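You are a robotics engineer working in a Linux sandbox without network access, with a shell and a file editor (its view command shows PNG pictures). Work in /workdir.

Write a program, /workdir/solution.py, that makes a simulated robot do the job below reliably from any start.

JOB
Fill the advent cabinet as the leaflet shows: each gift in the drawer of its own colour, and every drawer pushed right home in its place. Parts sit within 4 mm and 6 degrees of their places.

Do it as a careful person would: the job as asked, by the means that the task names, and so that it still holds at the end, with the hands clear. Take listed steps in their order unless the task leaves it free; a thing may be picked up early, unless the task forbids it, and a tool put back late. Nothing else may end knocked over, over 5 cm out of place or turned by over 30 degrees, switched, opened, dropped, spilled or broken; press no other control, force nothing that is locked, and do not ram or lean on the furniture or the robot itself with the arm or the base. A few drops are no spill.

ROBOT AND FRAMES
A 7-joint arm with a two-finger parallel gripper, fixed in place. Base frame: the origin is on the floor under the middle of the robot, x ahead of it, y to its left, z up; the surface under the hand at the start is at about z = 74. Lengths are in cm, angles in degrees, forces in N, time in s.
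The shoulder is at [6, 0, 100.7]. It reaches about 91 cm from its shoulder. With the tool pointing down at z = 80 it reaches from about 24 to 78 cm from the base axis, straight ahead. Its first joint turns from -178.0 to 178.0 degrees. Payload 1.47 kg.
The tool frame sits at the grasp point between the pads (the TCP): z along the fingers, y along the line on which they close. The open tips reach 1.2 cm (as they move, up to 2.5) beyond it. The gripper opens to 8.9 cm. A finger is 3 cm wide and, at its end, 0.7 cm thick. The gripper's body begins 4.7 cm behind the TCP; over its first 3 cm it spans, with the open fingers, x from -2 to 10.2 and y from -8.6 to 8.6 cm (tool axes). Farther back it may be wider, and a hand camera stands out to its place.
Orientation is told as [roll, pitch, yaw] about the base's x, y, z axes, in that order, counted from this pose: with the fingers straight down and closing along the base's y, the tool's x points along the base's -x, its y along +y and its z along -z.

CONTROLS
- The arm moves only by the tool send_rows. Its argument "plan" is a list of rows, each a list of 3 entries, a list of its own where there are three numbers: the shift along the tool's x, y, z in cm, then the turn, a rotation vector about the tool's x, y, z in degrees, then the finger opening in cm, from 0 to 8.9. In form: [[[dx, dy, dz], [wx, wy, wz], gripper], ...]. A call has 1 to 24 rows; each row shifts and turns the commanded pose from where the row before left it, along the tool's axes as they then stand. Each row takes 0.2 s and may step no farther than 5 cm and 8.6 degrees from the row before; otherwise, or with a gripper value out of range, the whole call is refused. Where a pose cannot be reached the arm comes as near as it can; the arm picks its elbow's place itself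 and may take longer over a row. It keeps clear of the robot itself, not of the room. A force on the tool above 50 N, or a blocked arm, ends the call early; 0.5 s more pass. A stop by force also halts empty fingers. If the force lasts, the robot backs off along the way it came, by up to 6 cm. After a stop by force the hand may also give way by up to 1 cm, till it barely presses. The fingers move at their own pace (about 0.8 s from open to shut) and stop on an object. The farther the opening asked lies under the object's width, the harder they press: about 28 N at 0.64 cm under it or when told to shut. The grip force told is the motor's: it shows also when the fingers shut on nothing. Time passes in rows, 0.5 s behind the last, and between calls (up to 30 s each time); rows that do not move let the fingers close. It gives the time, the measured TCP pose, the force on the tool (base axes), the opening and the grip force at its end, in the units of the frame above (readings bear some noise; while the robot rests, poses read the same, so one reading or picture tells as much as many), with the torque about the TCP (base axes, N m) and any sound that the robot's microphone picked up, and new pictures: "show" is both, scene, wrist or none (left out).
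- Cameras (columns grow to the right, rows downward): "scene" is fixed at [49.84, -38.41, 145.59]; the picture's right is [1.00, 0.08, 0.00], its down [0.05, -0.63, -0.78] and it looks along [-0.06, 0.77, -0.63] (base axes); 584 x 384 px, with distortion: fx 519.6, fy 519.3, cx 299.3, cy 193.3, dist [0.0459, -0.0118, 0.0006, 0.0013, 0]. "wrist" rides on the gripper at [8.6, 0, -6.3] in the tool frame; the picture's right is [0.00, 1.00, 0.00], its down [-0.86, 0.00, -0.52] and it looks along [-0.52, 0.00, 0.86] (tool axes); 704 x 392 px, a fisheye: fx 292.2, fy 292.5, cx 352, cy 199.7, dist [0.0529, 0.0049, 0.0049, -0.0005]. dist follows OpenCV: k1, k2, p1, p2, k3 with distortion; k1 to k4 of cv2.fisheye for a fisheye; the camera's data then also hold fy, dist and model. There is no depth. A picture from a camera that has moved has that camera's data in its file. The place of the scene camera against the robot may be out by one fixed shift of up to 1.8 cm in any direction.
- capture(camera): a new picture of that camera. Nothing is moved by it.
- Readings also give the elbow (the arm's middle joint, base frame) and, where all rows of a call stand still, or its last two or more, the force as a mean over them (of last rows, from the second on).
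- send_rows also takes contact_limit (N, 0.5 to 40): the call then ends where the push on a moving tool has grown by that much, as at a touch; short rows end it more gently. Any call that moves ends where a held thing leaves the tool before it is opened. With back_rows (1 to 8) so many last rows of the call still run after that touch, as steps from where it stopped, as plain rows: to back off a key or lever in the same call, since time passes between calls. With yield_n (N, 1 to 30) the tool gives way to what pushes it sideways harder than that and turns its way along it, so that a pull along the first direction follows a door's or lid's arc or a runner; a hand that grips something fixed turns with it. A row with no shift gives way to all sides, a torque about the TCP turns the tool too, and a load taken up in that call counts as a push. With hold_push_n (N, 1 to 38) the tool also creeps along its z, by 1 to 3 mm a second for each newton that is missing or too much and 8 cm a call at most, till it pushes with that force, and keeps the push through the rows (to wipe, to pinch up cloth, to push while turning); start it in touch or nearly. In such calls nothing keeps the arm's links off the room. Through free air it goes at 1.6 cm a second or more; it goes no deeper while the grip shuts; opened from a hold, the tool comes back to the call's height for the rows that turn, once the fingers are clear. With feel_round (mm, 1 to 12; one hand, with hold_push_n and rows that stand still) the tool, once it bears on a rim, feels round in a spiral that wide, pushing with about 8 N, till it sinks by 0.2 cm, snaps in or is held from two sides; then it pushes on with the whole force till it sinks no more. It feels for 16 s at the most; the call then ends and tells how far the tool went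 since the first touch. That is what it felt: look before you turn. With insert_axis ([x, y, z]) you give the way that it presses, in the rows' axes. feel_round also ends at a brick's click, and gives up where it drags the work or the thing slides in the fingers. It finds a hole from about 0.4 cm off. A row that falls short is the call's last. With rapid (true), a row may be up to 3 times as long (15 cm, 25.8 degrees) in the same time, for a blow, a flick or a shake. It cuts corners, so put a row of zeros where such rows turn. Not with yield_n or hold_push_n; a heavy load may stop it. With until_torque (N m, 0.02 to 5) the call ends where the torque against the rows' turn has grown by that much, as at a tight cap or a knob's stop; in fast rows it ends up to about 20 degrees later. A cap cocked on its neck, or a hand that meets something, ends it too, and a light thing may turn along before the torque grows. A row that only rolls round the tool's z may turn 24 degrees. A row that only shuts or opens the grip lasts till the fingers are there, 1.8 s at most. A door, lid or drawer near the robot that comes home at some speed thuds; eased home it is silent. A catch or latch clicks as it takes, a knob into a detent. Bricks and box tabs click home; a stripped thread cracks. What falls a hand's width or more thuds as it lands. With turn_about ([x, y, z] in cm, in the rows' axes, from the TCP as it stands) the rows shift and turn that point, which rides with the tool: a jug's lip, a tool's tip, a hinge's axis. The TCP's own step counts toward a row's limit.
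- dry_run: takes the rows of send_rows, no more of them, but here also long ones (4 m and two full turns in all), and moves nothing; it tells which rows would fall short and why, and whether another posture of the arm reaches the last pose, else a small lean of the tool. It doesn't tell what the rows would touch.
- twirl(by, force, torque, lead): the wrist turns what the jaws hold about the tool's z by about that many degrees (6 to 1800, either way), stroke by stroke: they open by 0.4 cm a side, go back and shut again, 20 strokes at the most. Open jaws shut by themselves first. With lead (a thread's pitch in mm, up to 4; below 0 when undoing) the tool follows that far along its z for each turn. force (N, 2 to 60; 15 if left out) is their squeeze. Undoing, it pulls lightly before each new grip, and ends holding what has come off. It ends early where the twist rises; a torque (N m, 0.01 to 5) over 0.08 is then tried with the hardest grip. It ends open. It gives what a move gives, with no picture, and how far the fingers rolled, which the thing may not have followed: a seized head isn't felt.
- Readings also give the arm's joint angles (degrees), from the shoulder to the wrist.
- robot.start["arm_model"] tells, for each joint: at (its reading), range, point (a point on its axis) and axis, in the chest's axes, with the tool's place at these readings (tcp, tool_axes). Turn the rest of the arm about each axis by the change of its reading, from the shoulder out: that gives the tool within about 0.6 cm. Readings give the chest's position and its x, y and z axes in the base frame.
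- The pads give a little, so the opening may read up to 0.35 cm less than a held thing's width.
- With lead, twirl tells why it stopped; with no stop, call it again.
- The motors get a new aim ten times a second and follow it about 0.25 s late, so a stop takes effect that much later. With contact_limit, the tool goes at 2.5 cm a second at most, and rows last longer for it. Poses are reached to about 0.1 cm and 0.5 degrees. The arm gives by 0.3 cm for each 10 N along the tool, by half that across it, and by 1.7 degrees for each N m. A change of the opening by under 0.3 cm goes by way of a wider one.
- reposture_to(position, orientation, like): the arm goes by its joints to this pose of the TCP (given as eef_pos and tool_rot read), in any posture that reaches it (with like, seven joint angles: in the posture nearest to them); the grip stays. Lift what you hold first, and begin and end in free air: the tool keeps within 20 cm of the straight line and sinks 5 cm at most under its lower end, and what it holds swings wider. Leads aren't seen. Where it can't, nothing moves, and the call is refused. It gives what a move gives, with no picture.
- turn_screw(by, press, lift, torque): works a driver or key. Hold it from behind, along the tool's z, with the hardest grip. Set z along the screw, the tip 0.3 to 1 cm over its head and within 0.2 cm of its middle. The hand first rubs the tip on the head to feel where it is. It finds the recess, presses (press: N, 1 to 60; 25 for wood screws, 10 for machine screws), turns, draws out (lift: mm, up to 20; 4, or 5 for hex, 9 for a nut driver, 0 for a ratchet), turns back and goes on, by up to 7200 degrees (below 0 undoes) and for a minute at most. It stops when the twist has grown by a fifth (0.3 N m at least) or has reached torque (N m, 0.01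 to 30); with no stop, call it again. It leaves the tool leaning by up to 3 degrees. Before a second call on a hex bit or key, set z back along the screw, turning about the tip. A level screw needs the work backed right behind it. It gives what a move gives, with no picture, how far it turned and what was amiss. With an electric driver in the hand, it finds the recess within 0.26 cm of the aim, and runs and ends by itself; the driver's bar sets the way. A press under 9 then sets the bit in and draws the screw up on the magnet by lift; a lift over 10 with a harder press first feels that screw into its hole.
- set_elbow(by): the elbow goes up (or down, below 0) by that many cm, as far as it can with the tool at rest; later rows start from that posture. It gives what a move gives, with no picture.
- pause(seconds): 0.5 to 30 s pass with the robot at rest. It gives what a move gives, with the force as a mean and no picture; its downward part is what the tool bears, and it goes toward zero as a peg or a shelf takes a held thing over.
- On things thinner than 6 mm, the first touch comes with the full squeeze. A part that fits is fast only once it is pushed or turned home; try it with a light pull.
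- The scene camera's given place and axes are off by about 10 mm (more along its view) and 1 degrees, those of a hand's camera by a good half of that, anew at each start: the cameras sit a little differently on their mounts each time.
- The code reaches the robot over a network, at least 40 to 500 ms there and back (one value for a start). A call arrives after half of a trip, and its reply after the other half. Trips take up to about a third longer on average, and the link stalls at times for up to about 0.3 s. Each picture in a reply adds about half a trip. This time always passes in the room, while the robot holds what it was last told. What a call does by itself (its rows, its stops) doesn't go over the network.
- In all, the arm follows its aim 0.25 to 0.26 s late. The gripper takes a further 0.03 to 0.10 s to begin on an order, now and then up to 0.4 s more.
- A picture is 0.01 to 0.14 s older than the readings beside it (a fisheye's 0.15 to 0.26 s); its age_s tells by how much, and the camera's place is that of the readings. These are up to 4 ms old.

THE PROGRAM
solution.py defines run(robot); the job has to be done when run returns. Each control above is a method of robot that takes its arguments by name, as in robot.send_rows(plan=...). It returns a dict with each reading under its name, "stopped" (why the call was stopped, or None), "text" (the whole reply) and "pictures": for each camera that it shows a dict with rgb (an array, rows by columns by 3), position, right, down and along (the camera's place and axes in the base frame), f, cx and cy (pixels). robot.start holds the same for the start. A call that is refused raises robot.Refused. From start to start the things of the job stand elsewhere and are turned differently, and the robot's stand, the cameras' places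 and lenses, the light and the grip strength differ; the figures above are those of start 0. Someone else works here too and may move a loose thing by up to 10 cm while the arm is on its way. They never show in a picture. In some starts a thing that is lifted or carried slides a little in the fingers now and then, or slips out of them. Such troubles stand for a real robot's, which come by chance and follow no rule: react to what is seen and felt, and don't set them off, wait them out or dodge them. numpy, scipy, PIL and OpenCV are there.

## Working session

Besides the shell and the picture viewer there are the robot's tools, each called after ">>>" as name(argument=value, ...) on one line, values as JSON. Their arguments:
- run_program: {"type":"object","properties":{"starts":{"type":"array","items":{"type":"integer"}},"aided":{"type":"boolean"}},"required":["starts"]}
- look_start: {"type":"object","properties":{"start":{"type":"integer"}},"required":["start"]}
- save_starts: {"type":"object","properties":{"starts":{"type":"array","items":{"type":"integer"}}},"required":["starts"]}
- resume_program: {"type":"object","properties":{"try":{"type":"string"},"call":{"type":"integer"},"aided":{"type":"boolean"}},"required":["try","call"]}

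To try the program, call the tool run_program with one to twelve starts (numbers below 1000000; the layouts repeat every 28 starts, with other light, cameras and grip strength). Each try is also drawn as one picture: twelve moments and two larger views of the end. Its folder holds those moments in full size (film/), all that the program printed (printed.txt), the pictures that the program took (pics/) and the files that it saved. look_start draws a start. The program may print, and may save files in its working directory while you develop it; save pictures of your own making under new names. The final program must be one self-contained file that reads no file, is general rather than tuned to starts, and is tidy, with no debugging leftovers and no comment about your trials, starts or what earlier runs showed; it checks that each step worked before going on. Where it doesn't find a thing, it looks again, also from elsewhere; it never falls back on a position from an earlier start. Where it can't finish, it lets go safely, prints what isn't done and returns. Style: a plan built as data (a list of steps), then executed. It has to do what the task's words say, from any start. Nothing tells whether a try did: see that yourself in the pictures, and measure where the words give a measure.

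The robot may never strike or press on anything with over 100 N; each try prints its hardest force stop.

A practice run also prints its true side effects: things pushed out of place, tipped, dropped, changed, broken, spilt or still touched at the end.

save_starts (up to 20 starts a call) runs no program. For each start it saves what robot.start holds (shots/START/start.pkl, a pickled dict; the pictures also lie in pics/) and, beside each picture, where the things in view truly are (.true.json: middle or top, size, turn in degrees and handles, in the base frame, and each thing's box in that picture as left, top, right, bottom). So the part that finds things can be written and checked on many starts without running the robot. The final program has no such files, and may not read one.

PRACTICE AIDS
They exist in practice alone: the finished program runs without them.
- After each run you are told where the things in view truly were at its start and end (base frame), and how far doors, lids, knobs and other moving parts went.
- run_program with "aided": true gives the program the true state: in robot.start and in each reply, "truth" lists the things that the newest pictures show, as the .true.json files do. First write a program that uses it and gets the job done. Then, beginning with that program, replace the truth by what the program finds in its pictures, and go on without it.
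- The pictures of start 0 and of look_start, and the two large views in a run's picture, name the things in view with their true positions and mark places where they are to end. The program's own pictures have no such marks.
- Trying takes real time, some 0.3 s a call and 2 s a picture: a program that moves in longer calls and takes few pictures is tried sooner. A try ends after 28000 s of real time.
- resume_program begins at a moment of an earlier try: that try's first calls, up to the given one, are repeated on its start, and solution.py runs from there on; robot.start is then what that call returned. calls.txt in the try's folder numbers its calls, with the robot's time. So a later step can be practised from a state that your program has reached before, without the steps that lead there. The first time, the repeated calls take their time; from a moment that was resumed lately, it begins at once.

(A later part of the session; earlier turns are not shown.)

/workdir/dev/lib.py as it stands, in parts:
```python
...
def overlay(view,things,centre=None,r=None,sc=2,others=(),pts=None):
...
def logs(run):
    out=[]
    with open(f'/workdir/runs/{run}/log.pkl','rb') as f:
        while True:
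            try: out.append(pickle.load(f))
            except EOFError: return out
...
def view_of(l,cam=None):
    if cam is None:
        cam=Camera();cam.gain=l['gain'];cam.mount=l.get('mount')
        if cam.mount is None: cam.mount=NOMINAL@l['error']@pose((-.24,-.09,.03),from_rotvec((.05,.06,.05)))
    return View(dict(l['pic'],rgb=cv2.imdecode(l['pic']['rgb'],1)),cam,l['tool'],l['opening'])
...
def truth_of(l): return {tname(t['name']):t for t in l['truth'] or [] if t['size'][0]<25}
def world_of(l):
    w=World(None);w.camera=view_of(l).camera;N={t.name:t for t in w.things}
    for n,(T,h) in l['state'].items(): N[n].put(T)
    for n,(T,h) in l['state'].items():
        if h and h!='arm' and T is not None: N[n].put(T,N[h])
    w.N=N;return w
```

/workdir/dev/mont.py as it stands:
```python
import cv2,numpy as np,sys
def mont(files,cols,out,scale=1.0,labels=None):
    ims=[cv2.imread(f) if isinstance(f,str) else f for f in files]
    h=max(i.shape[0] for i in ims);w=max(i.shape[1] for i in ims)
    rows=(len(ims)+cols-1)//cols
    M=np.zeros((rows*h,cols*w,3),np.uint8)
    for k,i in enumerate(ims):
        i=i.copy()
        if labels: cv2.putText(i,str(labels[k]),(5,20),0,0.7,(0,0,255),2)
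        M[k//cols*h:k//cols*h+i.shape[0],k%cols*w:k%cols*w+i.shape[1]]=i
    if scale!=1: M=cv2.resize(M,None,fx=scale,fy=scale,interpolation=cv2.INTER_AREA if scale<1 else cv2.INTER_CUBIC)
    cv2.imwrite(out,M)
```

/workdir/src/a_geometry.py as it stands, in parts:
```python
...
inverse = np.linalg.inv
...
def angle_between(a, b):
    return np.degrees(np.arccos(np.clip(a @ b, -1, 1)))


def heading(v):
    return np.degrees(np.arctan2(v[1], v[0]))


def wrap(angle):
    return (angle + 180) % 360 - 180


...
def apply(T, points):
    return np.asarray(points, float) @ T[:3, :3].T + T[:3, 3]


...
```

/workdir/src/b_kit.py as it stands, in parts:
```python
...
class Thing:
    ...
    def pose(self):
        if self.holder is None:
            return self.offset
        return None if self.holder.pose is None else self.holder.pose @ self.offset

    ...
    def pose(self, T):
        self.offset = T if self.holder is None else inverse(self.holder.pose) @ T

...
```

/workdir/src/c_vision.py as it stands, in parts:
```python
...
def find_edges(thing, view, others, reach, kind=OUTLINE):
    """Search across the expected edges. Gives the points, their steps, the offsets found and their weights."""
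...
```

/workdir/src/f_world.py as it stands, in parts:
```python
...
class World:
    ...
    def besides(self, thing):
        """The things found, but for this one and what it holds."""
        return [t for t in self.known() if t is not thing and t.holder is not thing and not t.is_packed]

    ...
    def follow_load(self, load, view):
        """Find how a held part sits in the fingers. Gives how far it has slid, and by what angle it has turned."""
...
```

```bash
cd /workdir && sed -n 300,600p src/h_job.py; cat exp/debug.py
```

```text
        if self.aim is not None:
            self.planner.failures.append(self.aim)
            self.aim = None
        if self.load:
            world.review(world.picture())
            self.put_load_down()
        for view in self.views_from(self.lookouts_over(self.arm.pose[:3, 3])[:1]):
            world.review(view)
            for part in world.missing():
                if part.colour:
                    world.find(part, [view])
        self.search()

    def withdraw(self):
        """Let go of anything still held, on whatever lies below, and lift the hand clear."""
        if self.load:
            self.load.put(self.load.pose, self.arm)
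            self.arm.follow([shifted(self.arm.pose, Z * (TABLE_Z - self.load.bottom))], 0.4, contact_limit=8)
            self.let_go(self.arm.opening + 1)
            self.arm.follow([above(self.arm.pose)], 2)
        self.arm.follow([above(self.arm.pose, 15)], 0.5, contact_limit=8)


# ---------------------------------------------------------------- the steps of the job

class Job(Handler):
    """Each step has an action, and a test of whether it is done."""

    def __init__(self, robot):
        super().__init__(robot)
        self.homes = {colour: cell(column, row) for colour, _, column, row in LEAFLET_STEPS}
        self.stand, self.centred, self.checked = None, set(), False

    def is_surveyed(self):
        return self.world.board.pose is not None and self.world.cabinet.pose is not None

    def cabinet_stands(self):
        now = self.world.cabinet.pose
        return now is not None and self.stand is not None and max(apart(now, self.stand)) < 2

    def is_packed(self, colour):
        return self.world.gifts[colour].is_packed

    def is_centred(self, colour):
        return colour in self.centred

    def is_slid_in(self, colour):
        return self.world.drawers[colour].holder is self.world.cabinet

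    def standing_out(self, colour):
        return self.homes[colour][1, 3] - self.world.drawers[colour].offset[1, 3]

    def is_home(self, colour):
        return self.is_slid_in(colour) and self.standing_out(colour) < 0.22

    def is_checked(self):
        return self.checked

    def grip_choice(self, part, grips):
        """Gives a function that picks the best usable one of the grips."""
        return lambda: next((Move(g, None) for g in self.planner.usable_grips(part, grips) if self.planner.is_flat(part)), None)

    def stand_cabinet(self):
        """See to it that the cabinet stands where its cells can be reached, and shuts no part in."""
        cabinet = self.world.cabinet
        self.locate(cabinet)
        stuck = self.planner.shut_in(cabinet)
        if stuck or not self.planner.is_workable(cabinet.pose):
            self.move_cabinet(stuck)
        if self.planner.is_workable(cabinet.pose):
            self.stand = cabinet.pose

    def look_into(self, colour):
        """Look straight down into a drawer. Gives whether its gift shows there."""
        drawer = self.world.drawers[colour]
        self.make_ready(drawer)
        _, view = self.reach_for(drawer, self.grip_choice(drawer, front_grips()[:1]))
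        return self.world.follow_gift(colour, view)

    def pack(self, colour):
        """Put a gift into the middle of its drawer. One that is missing may lie there already."""
        world, drawer, gift = self.world, self.world.drawers[colour], self.world.gifts[colour]
        self.centred.discard(colour)
        if gift.pose is None and self.look_into(colour):
            return
        self.make_ready(drawer)
        self.make_ready(gift)
        move, _ = self.reach_for(gift, self.grip_choice(gift, top_grips(gift)))
        self.pick(gift, move.grip)
        drops = [Grip(T, move.grip.width, move.grip.width + 0.9) for T in drop_poses()]
        drop, view = self.reach_for(drawer, self.grip_choice(drawer, drops))
        if world.follow_load(gift, view)[0] > 0.33:
            raise Setback(f"the {gift.name} has slid in the fingers")
        T = drawer.pose @ pose(Y * GIFT_BACK) @ drop.grip.pose @ pose(-gift.offset[:3, 3] * (0.7, 1, 0))
        self.move([above(T), shifted(T, Z * 3)], 2)
        self.arm.settle(shifted(T, Z * 3), 0.15)
        if self.feel_down(T, 3.0) > 0.4:
            self.move([above(T)], 2)
            raise Setback(f"the {gift.name} met the rim of its drawer")
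        self.let_go(self.arm.opening + 0.5)
        gift.put(drawer.pose @ seat(gift), drawer)
        self.move([shifted(T, Z), above(T)], 1.5)

    def off_seat(self, colour):
        """How far and by what angle a packed gift is from where it should be."""
        offset = self.world.gifts[colour].offset
        return np.hypot(offset[0, 3], offset[1, 3] - GIFT_BACK), abs(heading(offset[:3, 0]))

    def centre(self, colour):
        """See where a gift has come to rest in its drawer, and draw it to the middle with the shut fingertips."""
        drawer, gift = self.world.drawers[colour], self.world.gifts[colour]
        for _ in range(0 if self.is_slid_in(colour) else 4):
            seen = self.look_into(colour)
            distance, angle = self.off_seat(colour)
            if seen and distance < 0.2 and angle < 3.5:
                self.centred.add(colour)
                return
            grip = next(self.planner.usable_grips(drawer, touch_grips(gift)), None)
            if grip is None:
                self.relocate(drawer)
                continue
            x, y, yaw = (*gift.offset[:2, 3], np.clip(heading(gift.offset[:3, 0]), -14, 14)) if seen else (0, GIFT_BACK, 0)
            start = pose((x / 2, (y - GIFT_BACK) / 2, 0), turn(Z, yaw / 2))
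            end = seat(gift, y=GIFT_BACK) @ inverse(seat(gift, x, y, yaw)) @ start
            start, end = (drawer.pose @ T @ grip.pose for T in (start, end))
            self.travel(above(start, 3), 0)
            height = self.feel_down(shifted(start, -0.6 * Z), 2.5) - 0.6
            if seen and abs(height) < 0.4:
                self.move([shifted(end, Z * height)], 0.12, swing=2, hold_push_n=3)
            self.move([above(self.arm.pose, 2), above(end)], 1.5)
            if height < -0.5:
                gift.lose()
                raise Setback(f"the {gift.name} isn't in its drawer")
            if not seen:
                raise Setback(f"the {gift.name} doesn't show in its drawer")

    def slide_in(self, colour):
        """Take a filled drawer by its front and slide it well into its cell."""
        world, planner, drawer, home = self.world, self.planner, self.world.drawers[colour], self.homes[colour]
        grip = front_grips()[0]
        lane = planner.lane(world.cabinet.pose, home)
        sweep = [planner.hand_at(T, 5.8) for T in lane] + [drawer.at(T @ inverse(grip.pose)) for T in lane[:4]]
        for part in planner.touched(sweep, [t for t in world.loose() if t is not drawer], 0.6):
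            self.relocate(part, sweep)
        self.look_into(colour)
        self.pick(drawer, grip)
        self.travel(lane[1])
        for nudge in NUDGES:
            if self.try_cell(drawer, home @ pose((nudge[0], 0, nudge[1]))):
                break
        else:
            raise Setback(f"the {drawer.name} won't go into its cell")
        depth = (inverse(world.cabinet.pose @ home) @ drawer.pose)[1, 3]
        self.let_go(self.arm.opening + 0.8, world.cabinet)
        drawer.offset = home @ pose(Y * depth)
        self.move([world.cabinet.pose @ home @ push_pose(1 - depth)], 1.5)

    def try_cell(self, drawer, home):
        """Take aim and slide the held drawer in. Gives False, with the hand back, if it meets the cell's rim."""
        world, start = self.world, self.arm.pose
        view = self.look()
        world.follow_cabinet(view)
        if world.cabinet.pose is None:
            raise Setback("the cabinet is no longer where it was")
        slid, turned = world.follow_load(drawer, view)
        if slid > 0.7 or turned > 10:
            raise Setback(f"the {drawer.name} has slid in the fingers")
        if self.is_centred(drawer.colour) and world.follow_gift(drawer.colour, view):
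            distance, angle = self.off_seat(drawer.colour)
            if distance > 0.33 or angle > 5.5:
                self.centred.discard(drawer.colour)
                raise Setback(f"the {drawer.colour} gift has slid in its drawer")

        def at(distance):
            return world.cabinet.pose @ home @ before_cell(distance) @ inverse(drawer.offset)

        def depth():
            return -(inverse(drawer.pose) @ world.cabinet.pose @ home @ before_cell(0))[1, 3]

        self.move([at(1.5), at(0.5)], 0.7)
        self.arm.settle(at(0.5), 0.1)
        self.move([at(-0.6)], 0.14, contact_limit=3)
        if depth() < 0.35:
            self.move([at(1), start], 1)
            return False
        for _ in range(4):
            if self.move([at(-SLIDE_IN)], 0.25, contact_limit=3.5) or depth() > SLIDE_IN - 0.15:
                break
        if depth() < SLIDE_IN - 0.6:
            self.move([at(1), start], 0.5)
            return False
        return True

    def push_home(self, colour):
        """Ease a drawer home with the fingertips on both sides of its knob, and see that it is."""
        world, drawer = self.world, self.world.drawers[colour]

        def at(short):
            return world.cabinet.pose @ self.homes[colour] @ push_pose(short)

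        ready = at(self.standing_out(colour) + 1)
        if apart(self.arm.pose, ready)[0] > 1:
            self.travel(at(7), 2.1)
        self.arm.set_grip(2.1)
        self.move([ready], 1)
        self.arm.settle(ready, 0.17)
        self.move([at(0.6)], 0.35, contact_limit=5)
        self.move([at(-0.2)], 0.08, contact_limit=2.5)
        drawer.offset = self.homes[colour]
        self.move([at(2), at(7)], 2)
        self.see_drawers([colour])

    def see_drawers(self, colours):
        view = self.look()
        self.world.follow_cabinet(view)
        if self.world.cabinet.pose is None:
            raise Setback("the cabinet is no longer where it was")
        for drawer in [self.world.drawers[c] for c in colours]:
            if not self.world.follow_drawer(drawer, view):
                drawer.lose()
                raise Setback(f"the {drawer.name} isn't in its cell")

    def check(self):
        """Look at the cabinet's front once more, half by half."""
        for columns in ((0, 1), (2, 3)):
            middle = self.world.cabinet.pose @ cell(np.mean(columns), 1)
            self.travel_to_one_of([middle @ push_pose(short) for short in (9, 7, 5)], WIDE_OPEN)
            self.see_drawers([c for c, _, column, _ in LEAFLET_STEPS if column in columns and self.is_slid_in(c)])
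        self.checked = True


# ---------------------------------------------------------------- the plan

Step = namedtuple("Step", "text action test arguments needs")
TRIES = 8


def make_plan():
    """The steps in the leaflet's order. A step can begin once the steps that it needs are done."""
    survey = Step("find the things", Job.survey, Job.is_surveyed, (), ())
    cabinet = Step("stand the cabinet on the board", Job.stand_cabinet, Job.cabinet_stands, (), (survey,))
    plan = [survey, cabinet]
    for colour, _, _, _ in LEAFLET_STEPS:
        pack = Step(f"put the {colour} gift into its drawer", Job.pack, Job.is_packed, (colour,), (survey,))
        centre = Step(f"centre the {colour} gift", Job.centre, Job.is_centred, (colour,), (pack,))
        slide = Step(f"slide the {colour} drawer into its cell", Job.slide_in, Job.is_slid_in, (colour,), (cabinet, pack))
        push = Step(f"push the {colour} drawer home", Job.push_home, Job.is_home, (colour,), (cabinet, slide))
        plan += [pack, centre, slide, push]
    return plan + [Step("check the cabinet", Job.check, Job.is_checked, (), (cabinet,))]


def run(robot):
    job, plan, tries = Job(robot), make_plan(), Counter()

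    def is_done(step):
        return step.test(job, *step.arguments)

    def next_step():
        """The first step that is open; one that a later mishap has undone comes up again."""
        return next((s for s in plan if tries[s] < TRIES and all(map(is_done, s.needs)) and not is_done(s)), None)

    upset = False
    while step := next_step():
        tries[step] += 1
        try:
            if upset:
                job.regroup()
                upset = False
            if not is_done(step):
                print(step.text)
                step.action(job, *step.arguments)
        except (Setback, robot.Refused) as setback:
            print(f"  {setback}")
            upset = True
    job.withdraw()
    undone = [step.text for step in plan if not is_done(step)]
    print("Not done: " + "; ".join(undone) if undone else "The cabinet is filled.")

import pickle, time, sys, traceback, builtins
np.set_printoptions(precision=2,suppress=True,linewidth=200)
_LOG=[];_T0=time.time();_J=[None]
def _wrap(cls,name,after):
    f=getattr(cls,name)
    def g(self,*a,**k):
        r=f(self,*a,**k);after(self,r,*a,**k);return r
    setattr(cls,name,g)
def _state(w): return {t.name:(None if t.pose is None else t.pose.copy(),getattr(t.holder,'name','arm') if t.holder else None) for t in w.things}
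def _pic(w,v):
    r=w.arm.reading;p=dict(r['pictures']['wrist']);p['rgb']=cv2.imencode('.png',p['rgb'])[1]
    fr=[f.name for f in traceback.extract_stack()[-7:-2] if f.name!='g']
    _LOG.append(dict(tag='>'.join(fr[-3:]),pic=p,tool=w.arm.pose,opening=r['opening'],truth=r.get('truth'),state=_state(w),mount=w.camera.mount.copy(),gain=w.camera.gain,t=r['t']))
    with open('log.pkl','ab') as f: pickle.dump(_LOG.pop(),f)
    _N[0]+=1
_N=[-1];_C=[0]
_wrap(World,'picture',_pic)
def D(*a): print(f'    [{_N[0]} c{_C[0]}]',*a)
def _note(arm,r,reading):
    _C[0]+=reading is not arm.robot.start
    odd=[k for k in reading if k.startswith('out of') or 'sound' in k or 'heard' in k]
    q=np.array(reading['joint angles'])
    if reading['stopped'] or odd: D('t%.0f'%reading['t'],(reading['stopped'] or '').replace('the force on the tool changed by as much as was asked','touch').replace('stopped in ','').split(';')[0][:90],[(k[:12],str(reading[k])[:80]) for k in odd] or '','F',np.array(reading['wrist_force']),'q',q.round() if odd else '',traceback.extract_stack()[-6].name)
    with open('calls.pkl','ab') as f: pickle.dump({'by':[f.name for f in traceback.extract_stack()[:-2] if f.name!='g'][-7:],'wall':time.time(),'cpu':time.process_time(),**{k:v for k,v in reading.items() if k not in('pictures','text','arm_model')}},f)
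_wrap(Arm,'note',_note)
def _find(w,r,t,views):
    if len(views)<5 and r and t.colour:
        o=w.besides(t);c=overlap(t,views,o)
        if c[0]<0.8 or t.tilt>1: D('find',t.name,t.place,'tilt %.0f'%t.tilt,np.array(c))
    elif not r: D('NOT FOUND',t.name,len(views))
_wrap(World,'find',_find)
_wrap(World,'follow_load',lambda w,r,l,v:D('load',l.name,'%.2f %.1f'%r,l.offset[:3,3]))
_fc=World.follow_cabinet
def _follow(w,v):
    b=w.cabinet.pose;_fc(w,v)
    if w.cabinet.pose is not None:
        d=inverse(b)@w.cabinet.pose;D('cab',d[:2,3],'%.2f'%heading(d[:3,0]),'sup %.2f'%edge_support(w.cabinet,[v],w.known(),tolerance=2))
World.follow_cabinet=_follow
_fs=find_seat
def find_seat(g,d,v):
    T,s=_fs(g,d,v);D('seat',g.name,T[:2,3],'%.0f sc %.2f'%(heading(T[:3,0]),s));return T,s
_wrap(World,'follow_drawer',lambda w,r,d,v:D('home',d.name,r,'%.2f'%(d.offset[1,3]-cell(0,0)[1,3]),'%.2f'%overlap(d,[v],w.besides(d))[0]))
_wrap(Handler,'pick',lambda h,r,t,g:D('picked',t.name,'op',h.arm.opening,'of %.2f'%g.width,h.kinematics.parameters(t.pose@g.pose).round()))
_wrap(Handler,'set_down',lambda h,r,T:D('set down',T[:3,3]))
_wrap(Job,'try_cell',lambda h,r,d,home:D('cell',r,np.array(h.arm.reading['wrist_force'])@h.world.cabinet.pose[:3,:3],'q',np.round(h.arm.reading['joint angles'])))
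_wrap(Arm,'reposture',lambda a,r,T,q:D('reposture'))
def _dump(h,r): pickle.dump((_state(h.world),h.world.camera.mount),open('survey.pkl','wb'))
_wrap(Handler,'survey',_dump)
_wrap(Handler,'survey',lambda h,r:D('cam',h.world.camera.mount[:3,3],rotvec(h.world.camera.mount[:3,:3]),'missing',[t.name for t in h.world.missing()],'odd',[(t.name,round(t.tilt)) for t in h.world.known() if t.tilt>1]))
_run=run
def run(robot):
    _run(robot);D('real %.0f cpu %.0f'%(time.time()-_T0,time.process_time()))
```

```bash
cd /workdir && cat runs/017_start6/printed.txt | cut -c1-170 | grep -v "touch \[" | head -220
```

```text
find the things
    [0 c5] reposture
    [6 c16] cam [ 8.71  0.34 -6.07] [-24.69 -24.52  87.3 ] missing [] odd [('cabinet', 1), ('pink drawer', 12), ('teal gift', 26), ('orange gift', 23)]
stand the cabinet on the board
    [7 c24] picked pink gift op 2.39 of 2.40 [53. 39. 80.  0.  0. 52.]
    [7 c26] t93 row 12: touch  F [-0.1  0.1  0.8] q  feel_down
    [7 c28] set down [60.76 23.13 75.8 ]
    [8 c30] find purple gift [51.36 42.23 74.9 ] tilt 0 [0.79 0.   0.   1.  ]
    [8 c34] picked purple gift op 2.61 of 2.60 [62. 43. 79.  0. -0.  7.]
    [8 c38] set down [55.43 24.77 75.8 ]
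    [9 c40] cab [0.06 0.05] -0.19 sup 0.84
    [9 c44] picked cabinet op 0.38 of 0.40 [61. 52. 92.  0.  1. 11.]
    [9 c48] set down [36.46 39.26 74.9 ]
    [10 c51] cab [-0.13 -0.03] 0.11 sup 0.84
put the red gift into its drawer
    [10 c54] reposture
    [11 c59] picked red drawer op 4.82 of 4.80 [54. 73. 80. -0. -0. 31.]
    [11 c61] t176 row 12: touch  F [-1.2 -0.3  0.3] q  feel_down
    [11 c63] set down [19.53 52.07 76.7 ]
    [11 c67] reposture
    [12 c72] picked red gift op 2.57 of 2.60 [ 31.  21.  79.   0.   0. -50.]
    [13 c75] load red gift 0.02 0.0 [0.01 0.05 2.74]
centre the red gift
    [14 c83] seat red gift [-0.03  0.07] 0 sc 0.94
slide the red drawer into its cell
    [15 c84] seat red gift [-0.03  0.07] 0 sc 0.94
    [15 c88] picked red drawer op 4.78 of 4.80 [ 51.  78.  80. -20. -22. -43.]
    [16 c90] cab [ 0.02 -0.03] -0.22 sup 0.81
    [16 c90] load red drawer 0.04 2.1 [2.43 0.05 2.96]
    [16 c90] seat red gift [-0.02 -0.02] 0 sc 0.80
    [16 c94] cell True [-0.42 -0.57  0.6 ] q [ 66.   2.  -6. 143. -42.  10.  55.]
push the red drawer home
    [16 c100] t260 row 10: touch  F [-0.6  0.6  0.2] q  push_home
    [17 c102] cab [-0.    0.04] 0.03 sup 0.81
    [17 c102] home red drawer True -0.05 0.85
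put the green gift into its drawer
    [17 c105] reposture
    [18 c110] picked green drawer op 4.8 of 4.80 [40. 30. 80. -0. -0. 24.]
    [18 c112] t288 row 12: touch  F [-1.   0.2  0.7] q  feel_down
    [18 c114] set down [46.21 19.27 76.7 ]
    [19 c122] picked green gift op 2.4 of 2.40 [60. 29. 80.  0.  0. 11.]
    [20 c124] find green drawer [46.23 19.14 76.7 ] tilt 0 [0.78 0.29 0.   1.  ]
    [20 c124] load green gift 0.10 0.0 [-0.06  0.    2.64]
centre the green gift
    [21 c131] seat green gift [-0.17  0.3 ] 0 sc 0.92
    [21 c134] t336 row 10: touch  F [0.3 0.4 0.2] q  feel_down
    [22 c139] seat green gift [-0.    0.17] 0 sc 0.79
slide the green drawer into its cell
    [23 c140] seat green gift [-0.   0.2] 1 sc 0.78
    [23 c144] picked green drawer op 4.78 of 4.80 [ 42.  29.  80. -21. -22. -43.]
    [24 c147] cab [ 0.03 -0.  ] -0.01 sup 0.82
    [24 c147] load green drawer 0.04 2.6 [2.46 0.07 2.86]
    [24 c147] seat green gift [-0.04  0.17] 0 sc 0.81
    [24 c150] cell True [-0.56 -0.57 -0.7 ] q [ 50.   1.   3. 147. -33.   7.  40.]
push the green drawer home
    [24 c156] t383 row 9: touch  F [ 0.6 -0.9 -0.6] q  push_home
    [25 c158] cab [-0.03 -0.01] 0.12 sup 0.82
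    [25 c158] home green drawer True -0.04 0.85
put the yellow gift into its drawer
    [26 c165] picked yellow gift op 2.43 of 2.50 [62. 93. 80.  0.  0.  3.]
    [28 c170] load yellow gift 0.00 0.0 [-0.07  0.    2.74]
centre the yellow gift
    [30 c180] seat yellow gift [ 0.06 -0.11] 0 sc 0.89
    [30 c183] t444 row 9: touch  F [-0.1 -1.   1.8] q  feel_down
    [30 c188] reposture
    [31 c191] reposture
    [32 c192] seat yellow gift [0.03 0.03] 0 sc 0.89
slide the yellow drawer into its cell
    [34 c196] seat yellow gift [0.03 0.02] 0 sc 0.90
    [34 c200] picked yellow drawer op 4.81 of 4.80 [ 48.  16.  80.  14. -26.  29.]
    [35 c203] cab [ 0.07 -0.02] 0.17 sup 0.84
    [35 c203] load yellow drawer 0.06 2.6 [2.56 0.07 2.91]
    [35 c203] seat yellow gift [-0.04 -0.01] 0 sc 0.81
    [35 c207] cell True [-1.2  -0.07 -1.  ] q [ -5.  -2.  54. 151.  -6.   3.  10.]
push the yellow drawer home
    [35 c213] t504 row 10: touch  F [-0.9 -0.4 -0.8] q  push_home
    [36 c215] cab [-0.03 -0.01] -0.08 sup 0.83
    [36 c215] home yellow drawer True -0.03 0.84
put the blue gift into its drawer
    [37 c223] picked blue gift op 2.47 of 2.50 [ 43.  43.  80.  -3. -15. 168.]
    [37 c226] t540 row 12: touch  F [-0.4  0.2  0.1] q  feel_down
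    [37 c228] set down [51.03 17.04 75.81]
    [38 c234] picked blue gift op 2.21 of 2.20 [ 48.  21.  80.   0.   0. -90.]
    [39 c237] load blue gift 0.07 0.0 [-0.13  0.04  2.66]
centre the blue gift
    [40 c245] seat blue gift [-0.08  0.14] 1 sc 0.86
slide the blue drawer into its cell
    [41 c247] find blue drawer [ 9.58 49.37 76.7 ] tilt 0 [0.8 0.3 0.  1. ]
    [41 c247] seat blue gift [-0.11  0.14] 1 sc 0.85
    [41 c252] picked blue drawer op 4.78 of 4.80 [ 47.  89.  80. -20. -22. -44.]
    [42 c255] cab [-0.    0.03] 0.11 sup 0.81
    [42 c255] load blue drawer 0.02 1.8 [2.33 0.07 2.9 ]
    [42 c255] seat blue gift [-0.08  0.11] 1 sc 0.80
    [42 c258] cell True [ 0.    0.42 -1.3 ] q [104.  -3. -62. 151.  -2.   3.  -2.]
push the blue drawer home
    [42 c264] t625 row 10: touch  F [-0.9  0.   0.9] q  push_home
    [43 c266] cab [0.01 0.01] 0.01 sup 0.80
    [43 c266] home blue drawer True -0.05 0.71
put the pink gift into its drawer
    [43 c269] reposture
    [45 c272] find pink drawer [40.59  6.72 76.51] tilt 12 [0.92 0.42 0.   2.  ]
    [45 c276] picked pink drawer op 4.8 of 4.80 [35. 10. 81.  6.  0.  2.]
    [45 c278] t658 row 12: touch  F [ 0.4  0.6 -0.2] q  feel_down
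    [45 c280] set down [49.52 15.96 76.7 ]
    [46 c288] picked pink gift op 2.4 of 2.40 [ 59.  23.  80.   0.   0. -90.]
    [47 c290] find pink drawer [49.48 15.81 76.7 ] tilt 0 [0.67 0.16 0.01 1.  ]
    [47 c290] load pink gift 0.11 0.0 [-0.12 -0.    2.59]
centre the pink gift
    [48 c297] seat pink gift [ 0.03 -0.24] 1 sc 0.93
    [48 c300] t703 row 9: touch  F [-0.3 -0.5  0.2] q  feel_down
    [49 c305] seat pink gift [ 0.03 -0.07] 0 sc 0.92
slide the pink drawer into its cell
    [50 c306] seat pink gift [ 0.03 -0.04] 0 sc 0.91
    [50 c311] picked pink drawer op 4.78 of 4.80 [ 44.  17.  80.  20. -22.  43.]
    [51 c314] cab [-0.03 -0.02] -0.25 sup 0.83
    [51 c314] load pink drawer 0.06 2.3 [2.34 0.07 2.9 ]
    [51 c314] seat pink gift [-0.  -0.1] 0 sc 0.84
    [51 c317] cell True [0.71 0.14 0.3 ] q [-62. -16. 131. 146.  18.  -1.   9.]
push the pink drawer home
    [51 c323] t752 row 9: touch  F [-1.  -1.2 -0.1] q  push_home
    [52 c325] cab [-0.02  0.02] -0.12 sup 0.84
    [52 c325] home pink drawer True -0.05 0.71
put the teal gift into its drawer
    [52 c328] reposture
    [54 c331] find teal gift [ 6.72 40.46 75.43] tilt 26 [ 0.93 -0.39  0.02  2.  ]
    [54 c336] picked teal gift op 2.5 of 2.52 [ 40.  89.  79. -10. -11. -44.]
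    [54 c338] t783 row 12: touch  F [ 0.6 -0.6  1. ] q  feel_down
    [54 c340] set down [ 7.98 47.92 75.9 ]
    [55 c347] picked teal gift op 2.42 of 2.50 [ 48.  87.  80.   0.   0. -35.]
    [57 c351] load teal gift 0.00 0.0 [0.   0.   2.79]
centre the teal gift
    [59 c360] seat teal gift [0.76 0.53] 0 sc 0.98
    [59 c363] t832 row 9: touch  F [0.1 0.3 0. ] q  feel_down
    [61 c370] seat teal gift [0.16 0.03] 0 sc 0.96
slide the teal drawer into its cell
    [63 c374] seat teal gift [0.19 0.06] 0 sc 0.96
    [63 c378] picked teal drawer op 4.79 of 4.80 [ 60.  84.  80. -30.  -2. -86.]
    [64 c381] cab [ 0.03 -0.03] 0.11 sup 0.86
    [64 c381] load teal drawer 0.04 2.2 [2.29 0.05 2.88]
    [64 c381] seat teal gift [0.23 0.06] 0 sc 0.77
    [64 c384] t877 row 8: touch  F [ 0.6 -0.5  0.1] q  try_cell
    [64 c385] cell False [-0.14  0.57 -0.9 ] q [  81.    0.  -33.  150. -102.    2.  105.]
    [65 c386] cab [-0.01  0.02] -0.03 sup 0.86
    [65 c386] load teal drawer 0.01 0.5 [2.3  0.06 2.87]
    [65 c386] seat teal gift [0.26 0.06] 0 sc 0.78
    [65 c388] t885 row 9: touch  F [ 0.  -0.1 -0.5] q  try_cell
    [65 c389] cell True [ 0.64 -0.92 -1.4 ] q [ 73.   8. -23. 146. -47.  -1.  54.]
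push the teal drawer home
    [65 c395] t898 row 12: touch  F [-0.7 -0.1  0. ] q  push_home
    [66 c397] cab [ 0.01 -0.02] 0.01 sup 0.88
    [66 c397] home teal drawer True -0.02 0.92
put the orange gift into its drawer
    [66 c400] reposture
    [67 c405] picked orange drawer op 4.83 of 4.80 [42. 76. 80.  0. -0. 19.]
    [67 c407] t929 row 12: touch  F [0.1 0.1 0.4] q  feel_down
    [67 c409] set down [11.78 47.62 76.7 ]
    [67 c412] reposture
    [69 c415] find orange gift [24.61 22.78 75.45] tilt 22 [ 0.88 -0.18  0.11  2.  ]
    [69 c420] picked orange gift op 2.2 of 2.20 [ 29.  50.  80.  10.  -7. -36.]
    [69 c422] t966 row 12: touch  F [ 1.1 -0.7  0.6] q  feel_down
    [69 c424] set down [51.03 17.04 75.81]
    [70 c431] picked orange gift op 2.21 of 2.20 [ 48.  21.  80.  -0.   0. -90.]
    [71 c434] load orange gift 0.02 0.0 [-0.03  0.06  2.75]
centre the orange gift
    [72 c442] seat orange gift [0.12 0.18] -1 sc 0.83
slide the orange drawer into its cell
    [73 c443] seat orange gift [0.12 0.18] -1 sc 0.84
    [73 c447] picked orange drawer op 4.81 of 4.80 [ 45.  80.  80.  20. -22.  43.]
    [74 c451] cab [0.04 0.04] 0.10 sup 0.86
    [74 c451] load orange drawer 0.03 2.5 [2.36 0.05 2.97]
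    [74 c451] seat orange gift [0.03 0.11] 0 sc 0.74
    [74 c455] cell True [ 0.14 -1.56  1.9 ] q [  27.   17.   37.  130.  115.  -19. -105.]
push the orange drawer home
    [74 c461] t1051 row 11: touch  F [-0.7 -0.6 -0.8] q  push_home
    [75 c463] cab [-0.06 -0.04] 0.09 sup 0.85
    [75 c463] home orange drawer True -0.01 0.86
put the purple gift into its drawer
    [76 c466] find purple drawer [49.77 27.95 76.7 ] tilt 0 [0.77 0.33 0.   1.  ]
    [76 c470] picked purple drawer op 5.62 of 5.60 [ 52.  33.  81.  -0.   0. -78.]
    [76 c472] t1079 row 12: touch  F [0.  0.1 1. ] q  feel_down
    [76 c474] set down [49.52 15.96 76.7 ]
    [77 c481] picked purple gift op 2.57 of 2.60 [ 55.  26.  80.  -0.   0. -30.]
    [78 c483] find purple drawer [49.61 15.88 76.7 ] tilt 0 [0.6  0.27 0.   1.  ]
    [78 c483] load purple gift 0.05 0.0 [0.07 0.14 2.7 ]
centre the purple gift
    [79 c491] NOT FOUND purple drawer 1
  the purple drawer is no longer where it was
    [80 c494] NOT FOUND purple drawer 1
    [81 c496] find purple drawer [49.66 16.17 76.7 ] tilt 0 [0.8  0.15 0.   1.  ]
centre the purple gift
    [82 c499] NOT FOUND purple drawer 1
  the purple drawer is no longer where it was
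    [83 c502] NOT FOUND purple drawer 1
    [84 c504] find purple drawer [49.71 16.16 76.7 ] tilt 0 [0.79 0.18 0.   1.  ]
centre the purple gift
    [85 c507] NOT FOUND purple drawer 1
  the purple drawer is no longer where it was
    [85 c510] reposture
    [86 c511] NOT FOUND purple drawer 1
    [87 c513] find purple drawer [49.7  16.18 76.7 ] tilt 0 [0.77 0.18 0.   1.  ]
centre the purple gift
    [88 c516] NOT FOUND purple drawer 1
  the purple drawer is no longer where it was
    [89 c519] NOT FOUND purple drawer 1
    [90 c521] find purple drawer [49.68 16.19 76.7 ] tilt 0 [0.8  0.16 0.   1.  ]
centre the purple gift
    [91 c524] NOT FOUND purple drawer 1
  the purple drawer is no longer where it was
    [92 c527] NOT FOUND purple drawer 1
    [93 c529] find purple drawer [49.66 16.2  76.7 ] tilt 0 [0.79 0.18 0.   1.  ]
centre the purple gift
    [94 c532] NOT FOUND purple drawer 1
  the purple drawer is no longer where it was
    [95 c535] NOT FOUND purple drawer 1
    [96 c537] find purple drawer [49.69 16.15 76.7 ] tilt 0 [0.78 0.18 0.   1.  ]
centre the purple gift
    [97 c540] NOT FOUND purple drawer 1
  the purple drawer is no longer where it was
    [98 c543] NOT FOUND purple drawer 1
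    [99 c545] find purple drawer [49.67 16.17 76.7 ] tilt 0 [0.79 0.18 0.   1.  ]
```

```bash
cd /workdir && cat dev/lib.py dev/t16.py dev/v1.py dev/ed.py
```

```text
import glob,pickle,sys,time
exec(''.join(open(f).read() for f in sorted(glob.glob('/workdir/src/*.py'),key=lambda f:f.replace('_','!'))))
from mont import mont
R0=np.diag([-1.,1.,-1.])
def toolof(r): return pose(r['eef_pos'],Rotation.from_euler('xyz',r['tool_rot'],degrees=True).as_matrix()@R0)
SS=[0,1,3,4,5,6,7,8,9,10,11,12]
def load(i):
    d=pickle.load(open(f'/workdir/runs/007_start{i}/log.pkl','rb'));cam=Camera()
    V=[View(l['pic'],cam,toolof(l),8.9) for l in d['log']]
    return cam,V,d['truth'],[l['tag'] for l in d['log']]
def load2(run='005'):
    L=pickle.load(open(f'/workdir/runs/{run}_start2/log.pkl','rb'));cam=Camera()
    return cam,[View(l['pictures']['wrist'],cam,toolof(l),l['opening']) for l in L],{t['name']:t for l in L for t in l['truth']}
def true_thing(t):
    n=t['name'];R=turn(Z,t['yaw']);c=np.array(t['centre'])
    if 'drawer' in n: return Thing(n,DRAWER,n.split()[0],pose(c+R@Y*KNOB_LENGTH/2,R))
    if n=='advent cabinet': return Thing(n,CABINET,None,pose(c+R@[0,-3.8,-8.55],R))
    if 'board' in n: return Thing(n,BOARD,None,pose([c[0],c[1],74],R))
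    for k,s in dict(reel=REEL,pot=POT,cube=CUBE,parcel=PARCEL).items():
        if k in n: return Thing(n,s,n.split()[0],pose(c,R))
def overlay(view,things,centre=None,r=None,sc=2,others=(),pts=None):
    im=np.clip(view.rgb[:,:,::-1]*255,0,255).astype(np.uint8);im[(view.clear<0.5)]//=2
    x0=y0=0
    if centre is not None:
        u=view.project(np.array(centre,float));rx,ry=r if isinstance(r,tuple) else (r,r);x0,y0=int(u[0]-rx),int(u[1]-ry)
        im=cv2.warpAffine(im,np.array([[1.,0,-x0],[0,1,-y0]]),(2*rx,2*ry))
    im=cv2.resize(im,None,fx=sc,fy=sc,interpolation=cv2.INTER_CUBIC)
    def dot(P,col):
        for u in view.project(P): cv2.circle(im,(int((u[0]-x0+.5)*sc),int((u[1]-y0+.5)*sc)),1,col,-1)
    for t in things:
        for kind,col in ((OUTLINE,(255,255,255)),(TRIM,(255,0,0)),(CREASES,(0,255,255)))[:3 if t.colour else 1]:
            if kind==TRIM and all(s.painted for s in t.shape.solids): continue
            dot(visible_edges(t,view,[o for o in others if o.name!=t.name],kind)[0],col)
    if pts is not None: dot(pts,(0,0,255))
    return im
np.set_printoptions(precision=2,suppress=True,linewidth=160)
def logs(run):
    out=[]
    with open(f'/workdir/runs/{run}/log.pkl','rb') as f:
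        while True:
            try: out.append(pickle.load(f))
            except EOFError: return out
NOMINAL=pose((8.62,0,-6.32),from_rotvec((-24.48,-24.46,87.62)))
def view_of(l,cam=None):
    if cam is None:
        cam=Camera();cam.gain=l['gain'];cam.mount=l.get('mount')
        if cam.mount is None: cam.mount=NOMINAL@l['error']@pose((-.24,-.09,.03),from_rotvec((.05,.06,.05)))
    return View(dict(l['pic'],rgb=cv2.imdecode(l['pic']['rgb'],1)),cam,l['tool'],l['opening'])
SHAPES={'board':BOARD,'cabinet':CABINET,'leaflet':LEAFLET,**{f'{c} drawer':DRAWER for c,*_ in LEAFLET_STEPS},**{f'{c} gift':s for c,s,*_ in LEAFLET_STEPS}}
def state_of(l): return {n:Thing(n,SHAPES[n],n.split()[0] if ' ' in n else None,T) for n,(T,h) in l['state'].items() if T is not None}
def tname(n): return 'cabinet' if 'cabinet' in n else n if 'drawer' in n else n.split()[0]+' gift'
def truth_of(l): return {tname(t['name']):t for t in l['truth'] or [] if t['size'][0]<25}
def world_of(l):
    w=World(None);w.camera=view_of(l).camera;N={t.name:t for t in w.things}
    for n,(T,h) in l['state'].items(): N[n].put(T)
    for n,(T,h) in l['state'].items():
        if h and h!='arm' and T is not None: N[n].put(T,N[h])
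    w.N=N;return w
from lib import *
run,name,idx=sys.argv[1],sys.argv[2],eval(sys.argv[3]);r=int(sys.argv[4]) if len(sys.argv)>4 else 26
L=logs(run);ims=[]
for ks in idx:
    ks=ks if isinstance(ks,(list,range)) else [ks]
    w=world_of(L[ks[0]]);V=[view_of(L[k]) for k in ks];g=w.N[name];t=next((truth_of(L[k]).get(name) for k in ks if name in truth_of(L[k])),None)
    if t is None: continue
    o=w.besides(g);pl,fill=find_blob(g,V,o);c=np.array(t['centre']);sc,T=find_rest(g,c,V[:4],o,w.board)
    print(ks,'blob',pl-c[:2],'%.2f'%fill,'at truth: %.2f'%sc,T[:3,3]-c,round(g.at(T).tilt),t['tilt'],np.array(overlap(g.at(T),V[:4],o)),'find',w.find(g,V))
    a=overlay(V[0],[g.at(T)],c,r,80//r);u=V[0].project(c);p=cv2.warpAffine(V[0].paint(g.paint)*255,np.array([[1.,0,-int(u[0]-r)],[0,1,-int(u[1]-r)]]),(2*r,2*r))
    ims.append(np.vstack([overlay(V[0],[],c,r,80//r),a,cv2.resize(np.dstack([p]*3).astype(np.uint8),a.shape[:2])]))
cv2.imwrite('/tmp/v.png',np.hstack(ims))
from lib import *
# usage: run name indices [r]
run,name,idx=sys.argv[1],sys.argv[2],eval(sys.argv[3]);r=int(sys.argv[4]) if len(sys.argv)>4 else 60
L=logs(run);ims=[]
for i in idx:
    l=L[i];v=view_of(l);S=state_of(L[min(i+1,len(L)-1)]);S0=state_of(l);tr=truth_of(l).get(name)
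    t=S.get(name) or S0.get(name)
    if L[min(i+1,len(L)-1)]['state'][name][1]=='arm': t=S0.get(name)
    c=np.array(tr['centre']) if tr else t.place
    print(i,l['tag'],'t%.0f'%l['t'],'truth',tr and (tr['centre'],tr['yaw'],tr.get('tilt')),'est',t and (t.place,round(heading(t.pose[:3,0])),round(t.tilt)))
    im=overlay(v,[t] if t else [],c,r,max(1,160//r));cv2.putText(im,str(i),(3,15),0,.5,(0,255,0));ims.append(im)
n=min(len(ims),1280//ims[0].shape[1])
while len(ims)%n: ims.append(ims[0]*0)
cv2.imwrite('/tmp/v.png',np.vstack([np.hstack(ims[k:k+n]) for k in range(0,len(ims),n)]))
def edit(f,*pairs):
    p='/workdir/src/'+f if '/' not in f else f
    s=open(p).read()
    for a,b in zip(pairs[::2],pairs[1::2]):
        if isinstance(a,tuple):
            assert s.count(a[0])==1,(f,a[0],s.count(a[0]))
            i=s.index(a[0]);j=s.index(a[1],i+1) if a[1] else len(s);s=s[:i]+b+s[j:]
        else:
            assert s.count(a)==1,(f,a,s.count(a));s=s.replace(a,b)
    open(p,'w').write(s)
```

```bash
cd /workdir/dev && OMP_NUM_THREADS=1 timeout 300 python t16.py 017_start6 'purple drawer' '[78,79,80,81,82,47]' 70 | head
```

```text
[78] blob [1.3 0.8] 0.60 at truth: 0.70 [0.41 0.68 0.  ] 0 0 [0.6  0.27 0.   1.  ] find True
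[79] blob [1.7 1.6] 0.49 at truth: 0.76 [0.44 0.65 0.  ] 0 0 [0.64 0.24 0.   1.  ] find False
[80] blob [0.2 2.1] 0.44 at truth: 0.66 [0.36 0.71 0.  ] 0 0 [0.57 0.2  0.   1.  ] find False
[81] blob [0.2 1.1] 0.68 at truth: 0.82 [0.36 0.77 0.  ] 0 0 [0.8  0.15 0.   1.  ] find True
[82] blob [1.7 1.1] 0.48 at truth: 0.81 [0.45 0.67 0.  ] 0 0 [0.69 0.35 0.   1.  ] find False
[47] blob [0.8 1.2] 0.87 at truth: 0.86 [0.58 0.6  0.  ] 0 0 [0.85 0.17 0.   1.  ] find True
```

View /tmp/v.png

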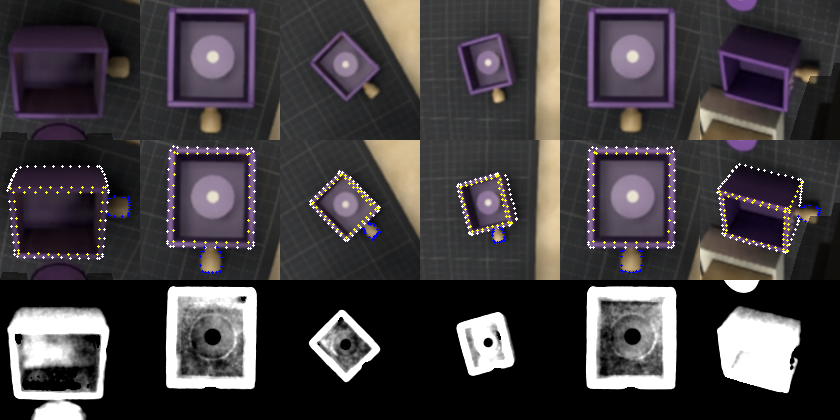

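```bash
cd /workdir/dev && cat > t17.py <<'E'
from lib import *
for run in sys.argv[1:]:
    L=logs(run)
    for k,l in enumerate(L):
        if 'try_cell' in l['tag']:
            name=next(n for n,(T,h) in l['state'].items() if h=='arm');t=truth_of(l).get(name)
            w=world_of(l);w.arm=type('A',(),dict(pose=l['tool']))();d=w.N[name];b=d.pose.copy();v=view_of(l)
            r=w.follow_load(d,v);c=np.array(t['centre'])
            def err(T): return T[:3,:3].T@(apply(T,(0,-.9,0))-c)
            print(run,k,name[:6],'true tilt',t['tilt'],'prior tilt %.1f'%angle_between(b[:3,2],Z),'post %.1f'%np.degrees(np.arcsin(d.pose[2,1])),'prior err',err(b),'post',err(d.pose),'yaw',round(wrap(heading(b[:3,0])-t['yaw']),1))
E
OMP_NUM_THREADS=1 timeout 400 python t17.py 017_start6 017_start10 017_start3 | head -30
```

```text
017_start6 16 red dr true tilt 1 prior tilt 0.3 post 2.2 prior err [-0.   -0.12 -0.06] post [ 0.05 -0.1  -0.07] yaw 0.1
017_start6 24 green  true tilt 0 prior tilt 0.4 post 2.7 prior err [ 0.03 -0.05  0.05] post [ 0.1  -0.01 -0.01] yaw -0.2
017_start6 35 yellow true tilt 0 prior tilt 0.1 post 2.7 prior err [ 0.02 -0.1  -0.01] post [ 0.09 -0.05 -0.03] yaw -0.2
017_start6 42 blue d true tilt 0 prior tilt 0.5 post 2.3 prior err [-0.06 -0.06  0.04] post [ 0.02 -0.04  0.02] yaw 0.2
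017_start6 51 pink d true tilt 0 prior tilt 0.4 post 1.9 prior err [ 0.01 -0.08  0.  ] post [ 0.09 -0.03 -0.  ] yaw 0.2
017_start6 64 teal d true tilt 1 prior tilt 0.3 post 2.4 prior err [-0.05 -0.04  0.03] post [ 0.01 -0.05  0.04] yaw 0.0
017_start6 65 teal d true tilt 1 prior tilt 2.3 post 2.7 prior err [ 0.02 -0.02  0.04] post [ 0.02 -0.03  0.04] yaw 0.3
017_start6 74 orange true tilt 0 prior tilt 0.3 post 2.5 prior err [ 0.08 -0.02  0.04] post [0.13 0.   0.02] yaw -0.1
017_start10 16 red dr true tilt 1 prior tilt 0.2 post 2.4 prior err [-0.01 -0.11  0.05] post [ 0.   -0.07  0.03] yaw 0.4
017_start10 27 green  true tilt 1 prior tilt 0.3 post 3.0 prior err [-0.03 -0.08  0.04] post [-0.03 -0.03  0.06] yaw -0.0
017_start10 37 yellow true tilt 1 prior tilt 0.5 post 3.3 prior err [-0.   -0.05 -0.04] post [-0.   -0.03 -0.03] yaw -0.6
017_start10 45 blue d true tilt 2 prior tilt 0.4 post 1.4 prior err [-0.06 -0.1   0.08] post [-0.04 -0.03 -0.06] yaw 0.1
017_start10 52 pink d true tilt 1 prior tilt 0.7 post 3.6 prior err [ 0.   -0.1   0.01] post [ 0.03 -0.07  0.01] yaw 0.3
017_start3 14 red dr true tilt 0 prior tilt 0.4 post 4.1 prior err [-0.01 -0.12  0.05] post [ 0.06 -0.02 -0.04] yaw 0.1
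017_start3 24 green  true tilt 0 prior tilt 0.1 post 3.6 prior err [-0.03 -0.08  0.04] post [ 0.03 -0.03 -0.05] yaw 0.1
017_start3 35 yellow true tilt 0 prior tilt 0.4 post 3.3 prior err [-0.02 -0.15  0.02] post [ 0.04 -0.13  0.01] yaw -0.0
017_start3 42 blue d true tilt 0 prior tilt 0.2 post 2.1 prior err [ 0.04 -0.09 -0.06] post [ 0.1  -0.05 -0.09] yaw 0.2
017_start3 51 pink d true tilt 1 prior tilt 0.5 post 3.3 prior err [-0.01 -0.06  0.01] post [ 0.03 -0.03 -0.03] yaw -0.6
```

```bash
cd /workdir/dev && cat > t18.py <<'E'
from lib import *
ims=[]
for run,k in (('017_start3',14),('017_start6',35)):
    L=logs(run);l=L[k]
    name=next(n for n,(T,h) in l['state'].items() if h=='arm');t=truth_of(l).get(name)
    w=world_of(l);w.arm=type('A',(),dict(pose=l['tool']))();d=w.N[name];v=view_of(l)
    im=overlay(v,[d],d.place,(110,100),3)
    p,s,f,wt=find_edges(d,v,w.besides(d),5)
    loc=apply(inverse(d.pose),p)
    for a,b,c in zip(loc,f,wt): 
        if run.endswith('3'): print(a,'%.1f %.2f'%(b,c),end=' | ')
    ims.append(im)
cv2.imwrite('/tmp/v.png',np.hstack(ims))
E
OMP_NUM_THREADS=1 timeout 400 python t18.py | head -30
```

```text
[-2.4 -0.2  1.8] -1.8 0.90 | [-2.4   0.38  1.8 ] -1.9 0.90 | [-2.4   0.96  1.8 ] -1.8 0.91 | [-2.4   1.53  1.8 ] -1.6 0.92 | [-2.4   2.11  1.8 ] -1.6 0.92 | [-2.34  2.6   1.8 ] -1.0 0.92 | [-2.19  2.8   1.8 ] 0.3 0.90 | [2.2 2.8 1.8] 0.1 0.91 | [2.35 2.6  1.8 ] 2.5 0.92 | [ 2.4 -0.2  1.8] 1.6 0.89 | [2.4  0.38 1.8 ] 1.7 0.91 | [2.4  0.96 1.8 ] 2.4 0.91 | [2.4  1.53 1.8 ] 2.3 0.91 | [2.4  2.11 1.8 ] 2.3 0.92 | [-1.5 -2.8  1.8] -1.4 0.87 | [-0.9 -2.8  1.8] -1.0 0.84 | [-0.3 -2.8  1.8] -1.9 0.87 | [ 0.3 -2.8  1.8] -1.9 0.88 | [ 0.9 -2.8  1.8] -1.2 0.88 | [ 1.5 -2.8  1.8] -1.5 0.89 | [-2.    2.8   1.55] 1.0 0.90 | [-1.43  2.8   1.55] 0.6 0.92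 | [-0.86  2.8   1.55] 0.5 0.92 | [-0.29  2.8   1.55] 0.4 0.92 | [0.29 2.8  1.55] 0.5 0.92 | [0.86 2.8  1.55] 0.5 0.91 | [1.43 2.8  1.55] 0.8 0.92 | [2.   2.8  1.55] 0.5 0.91 | 
```

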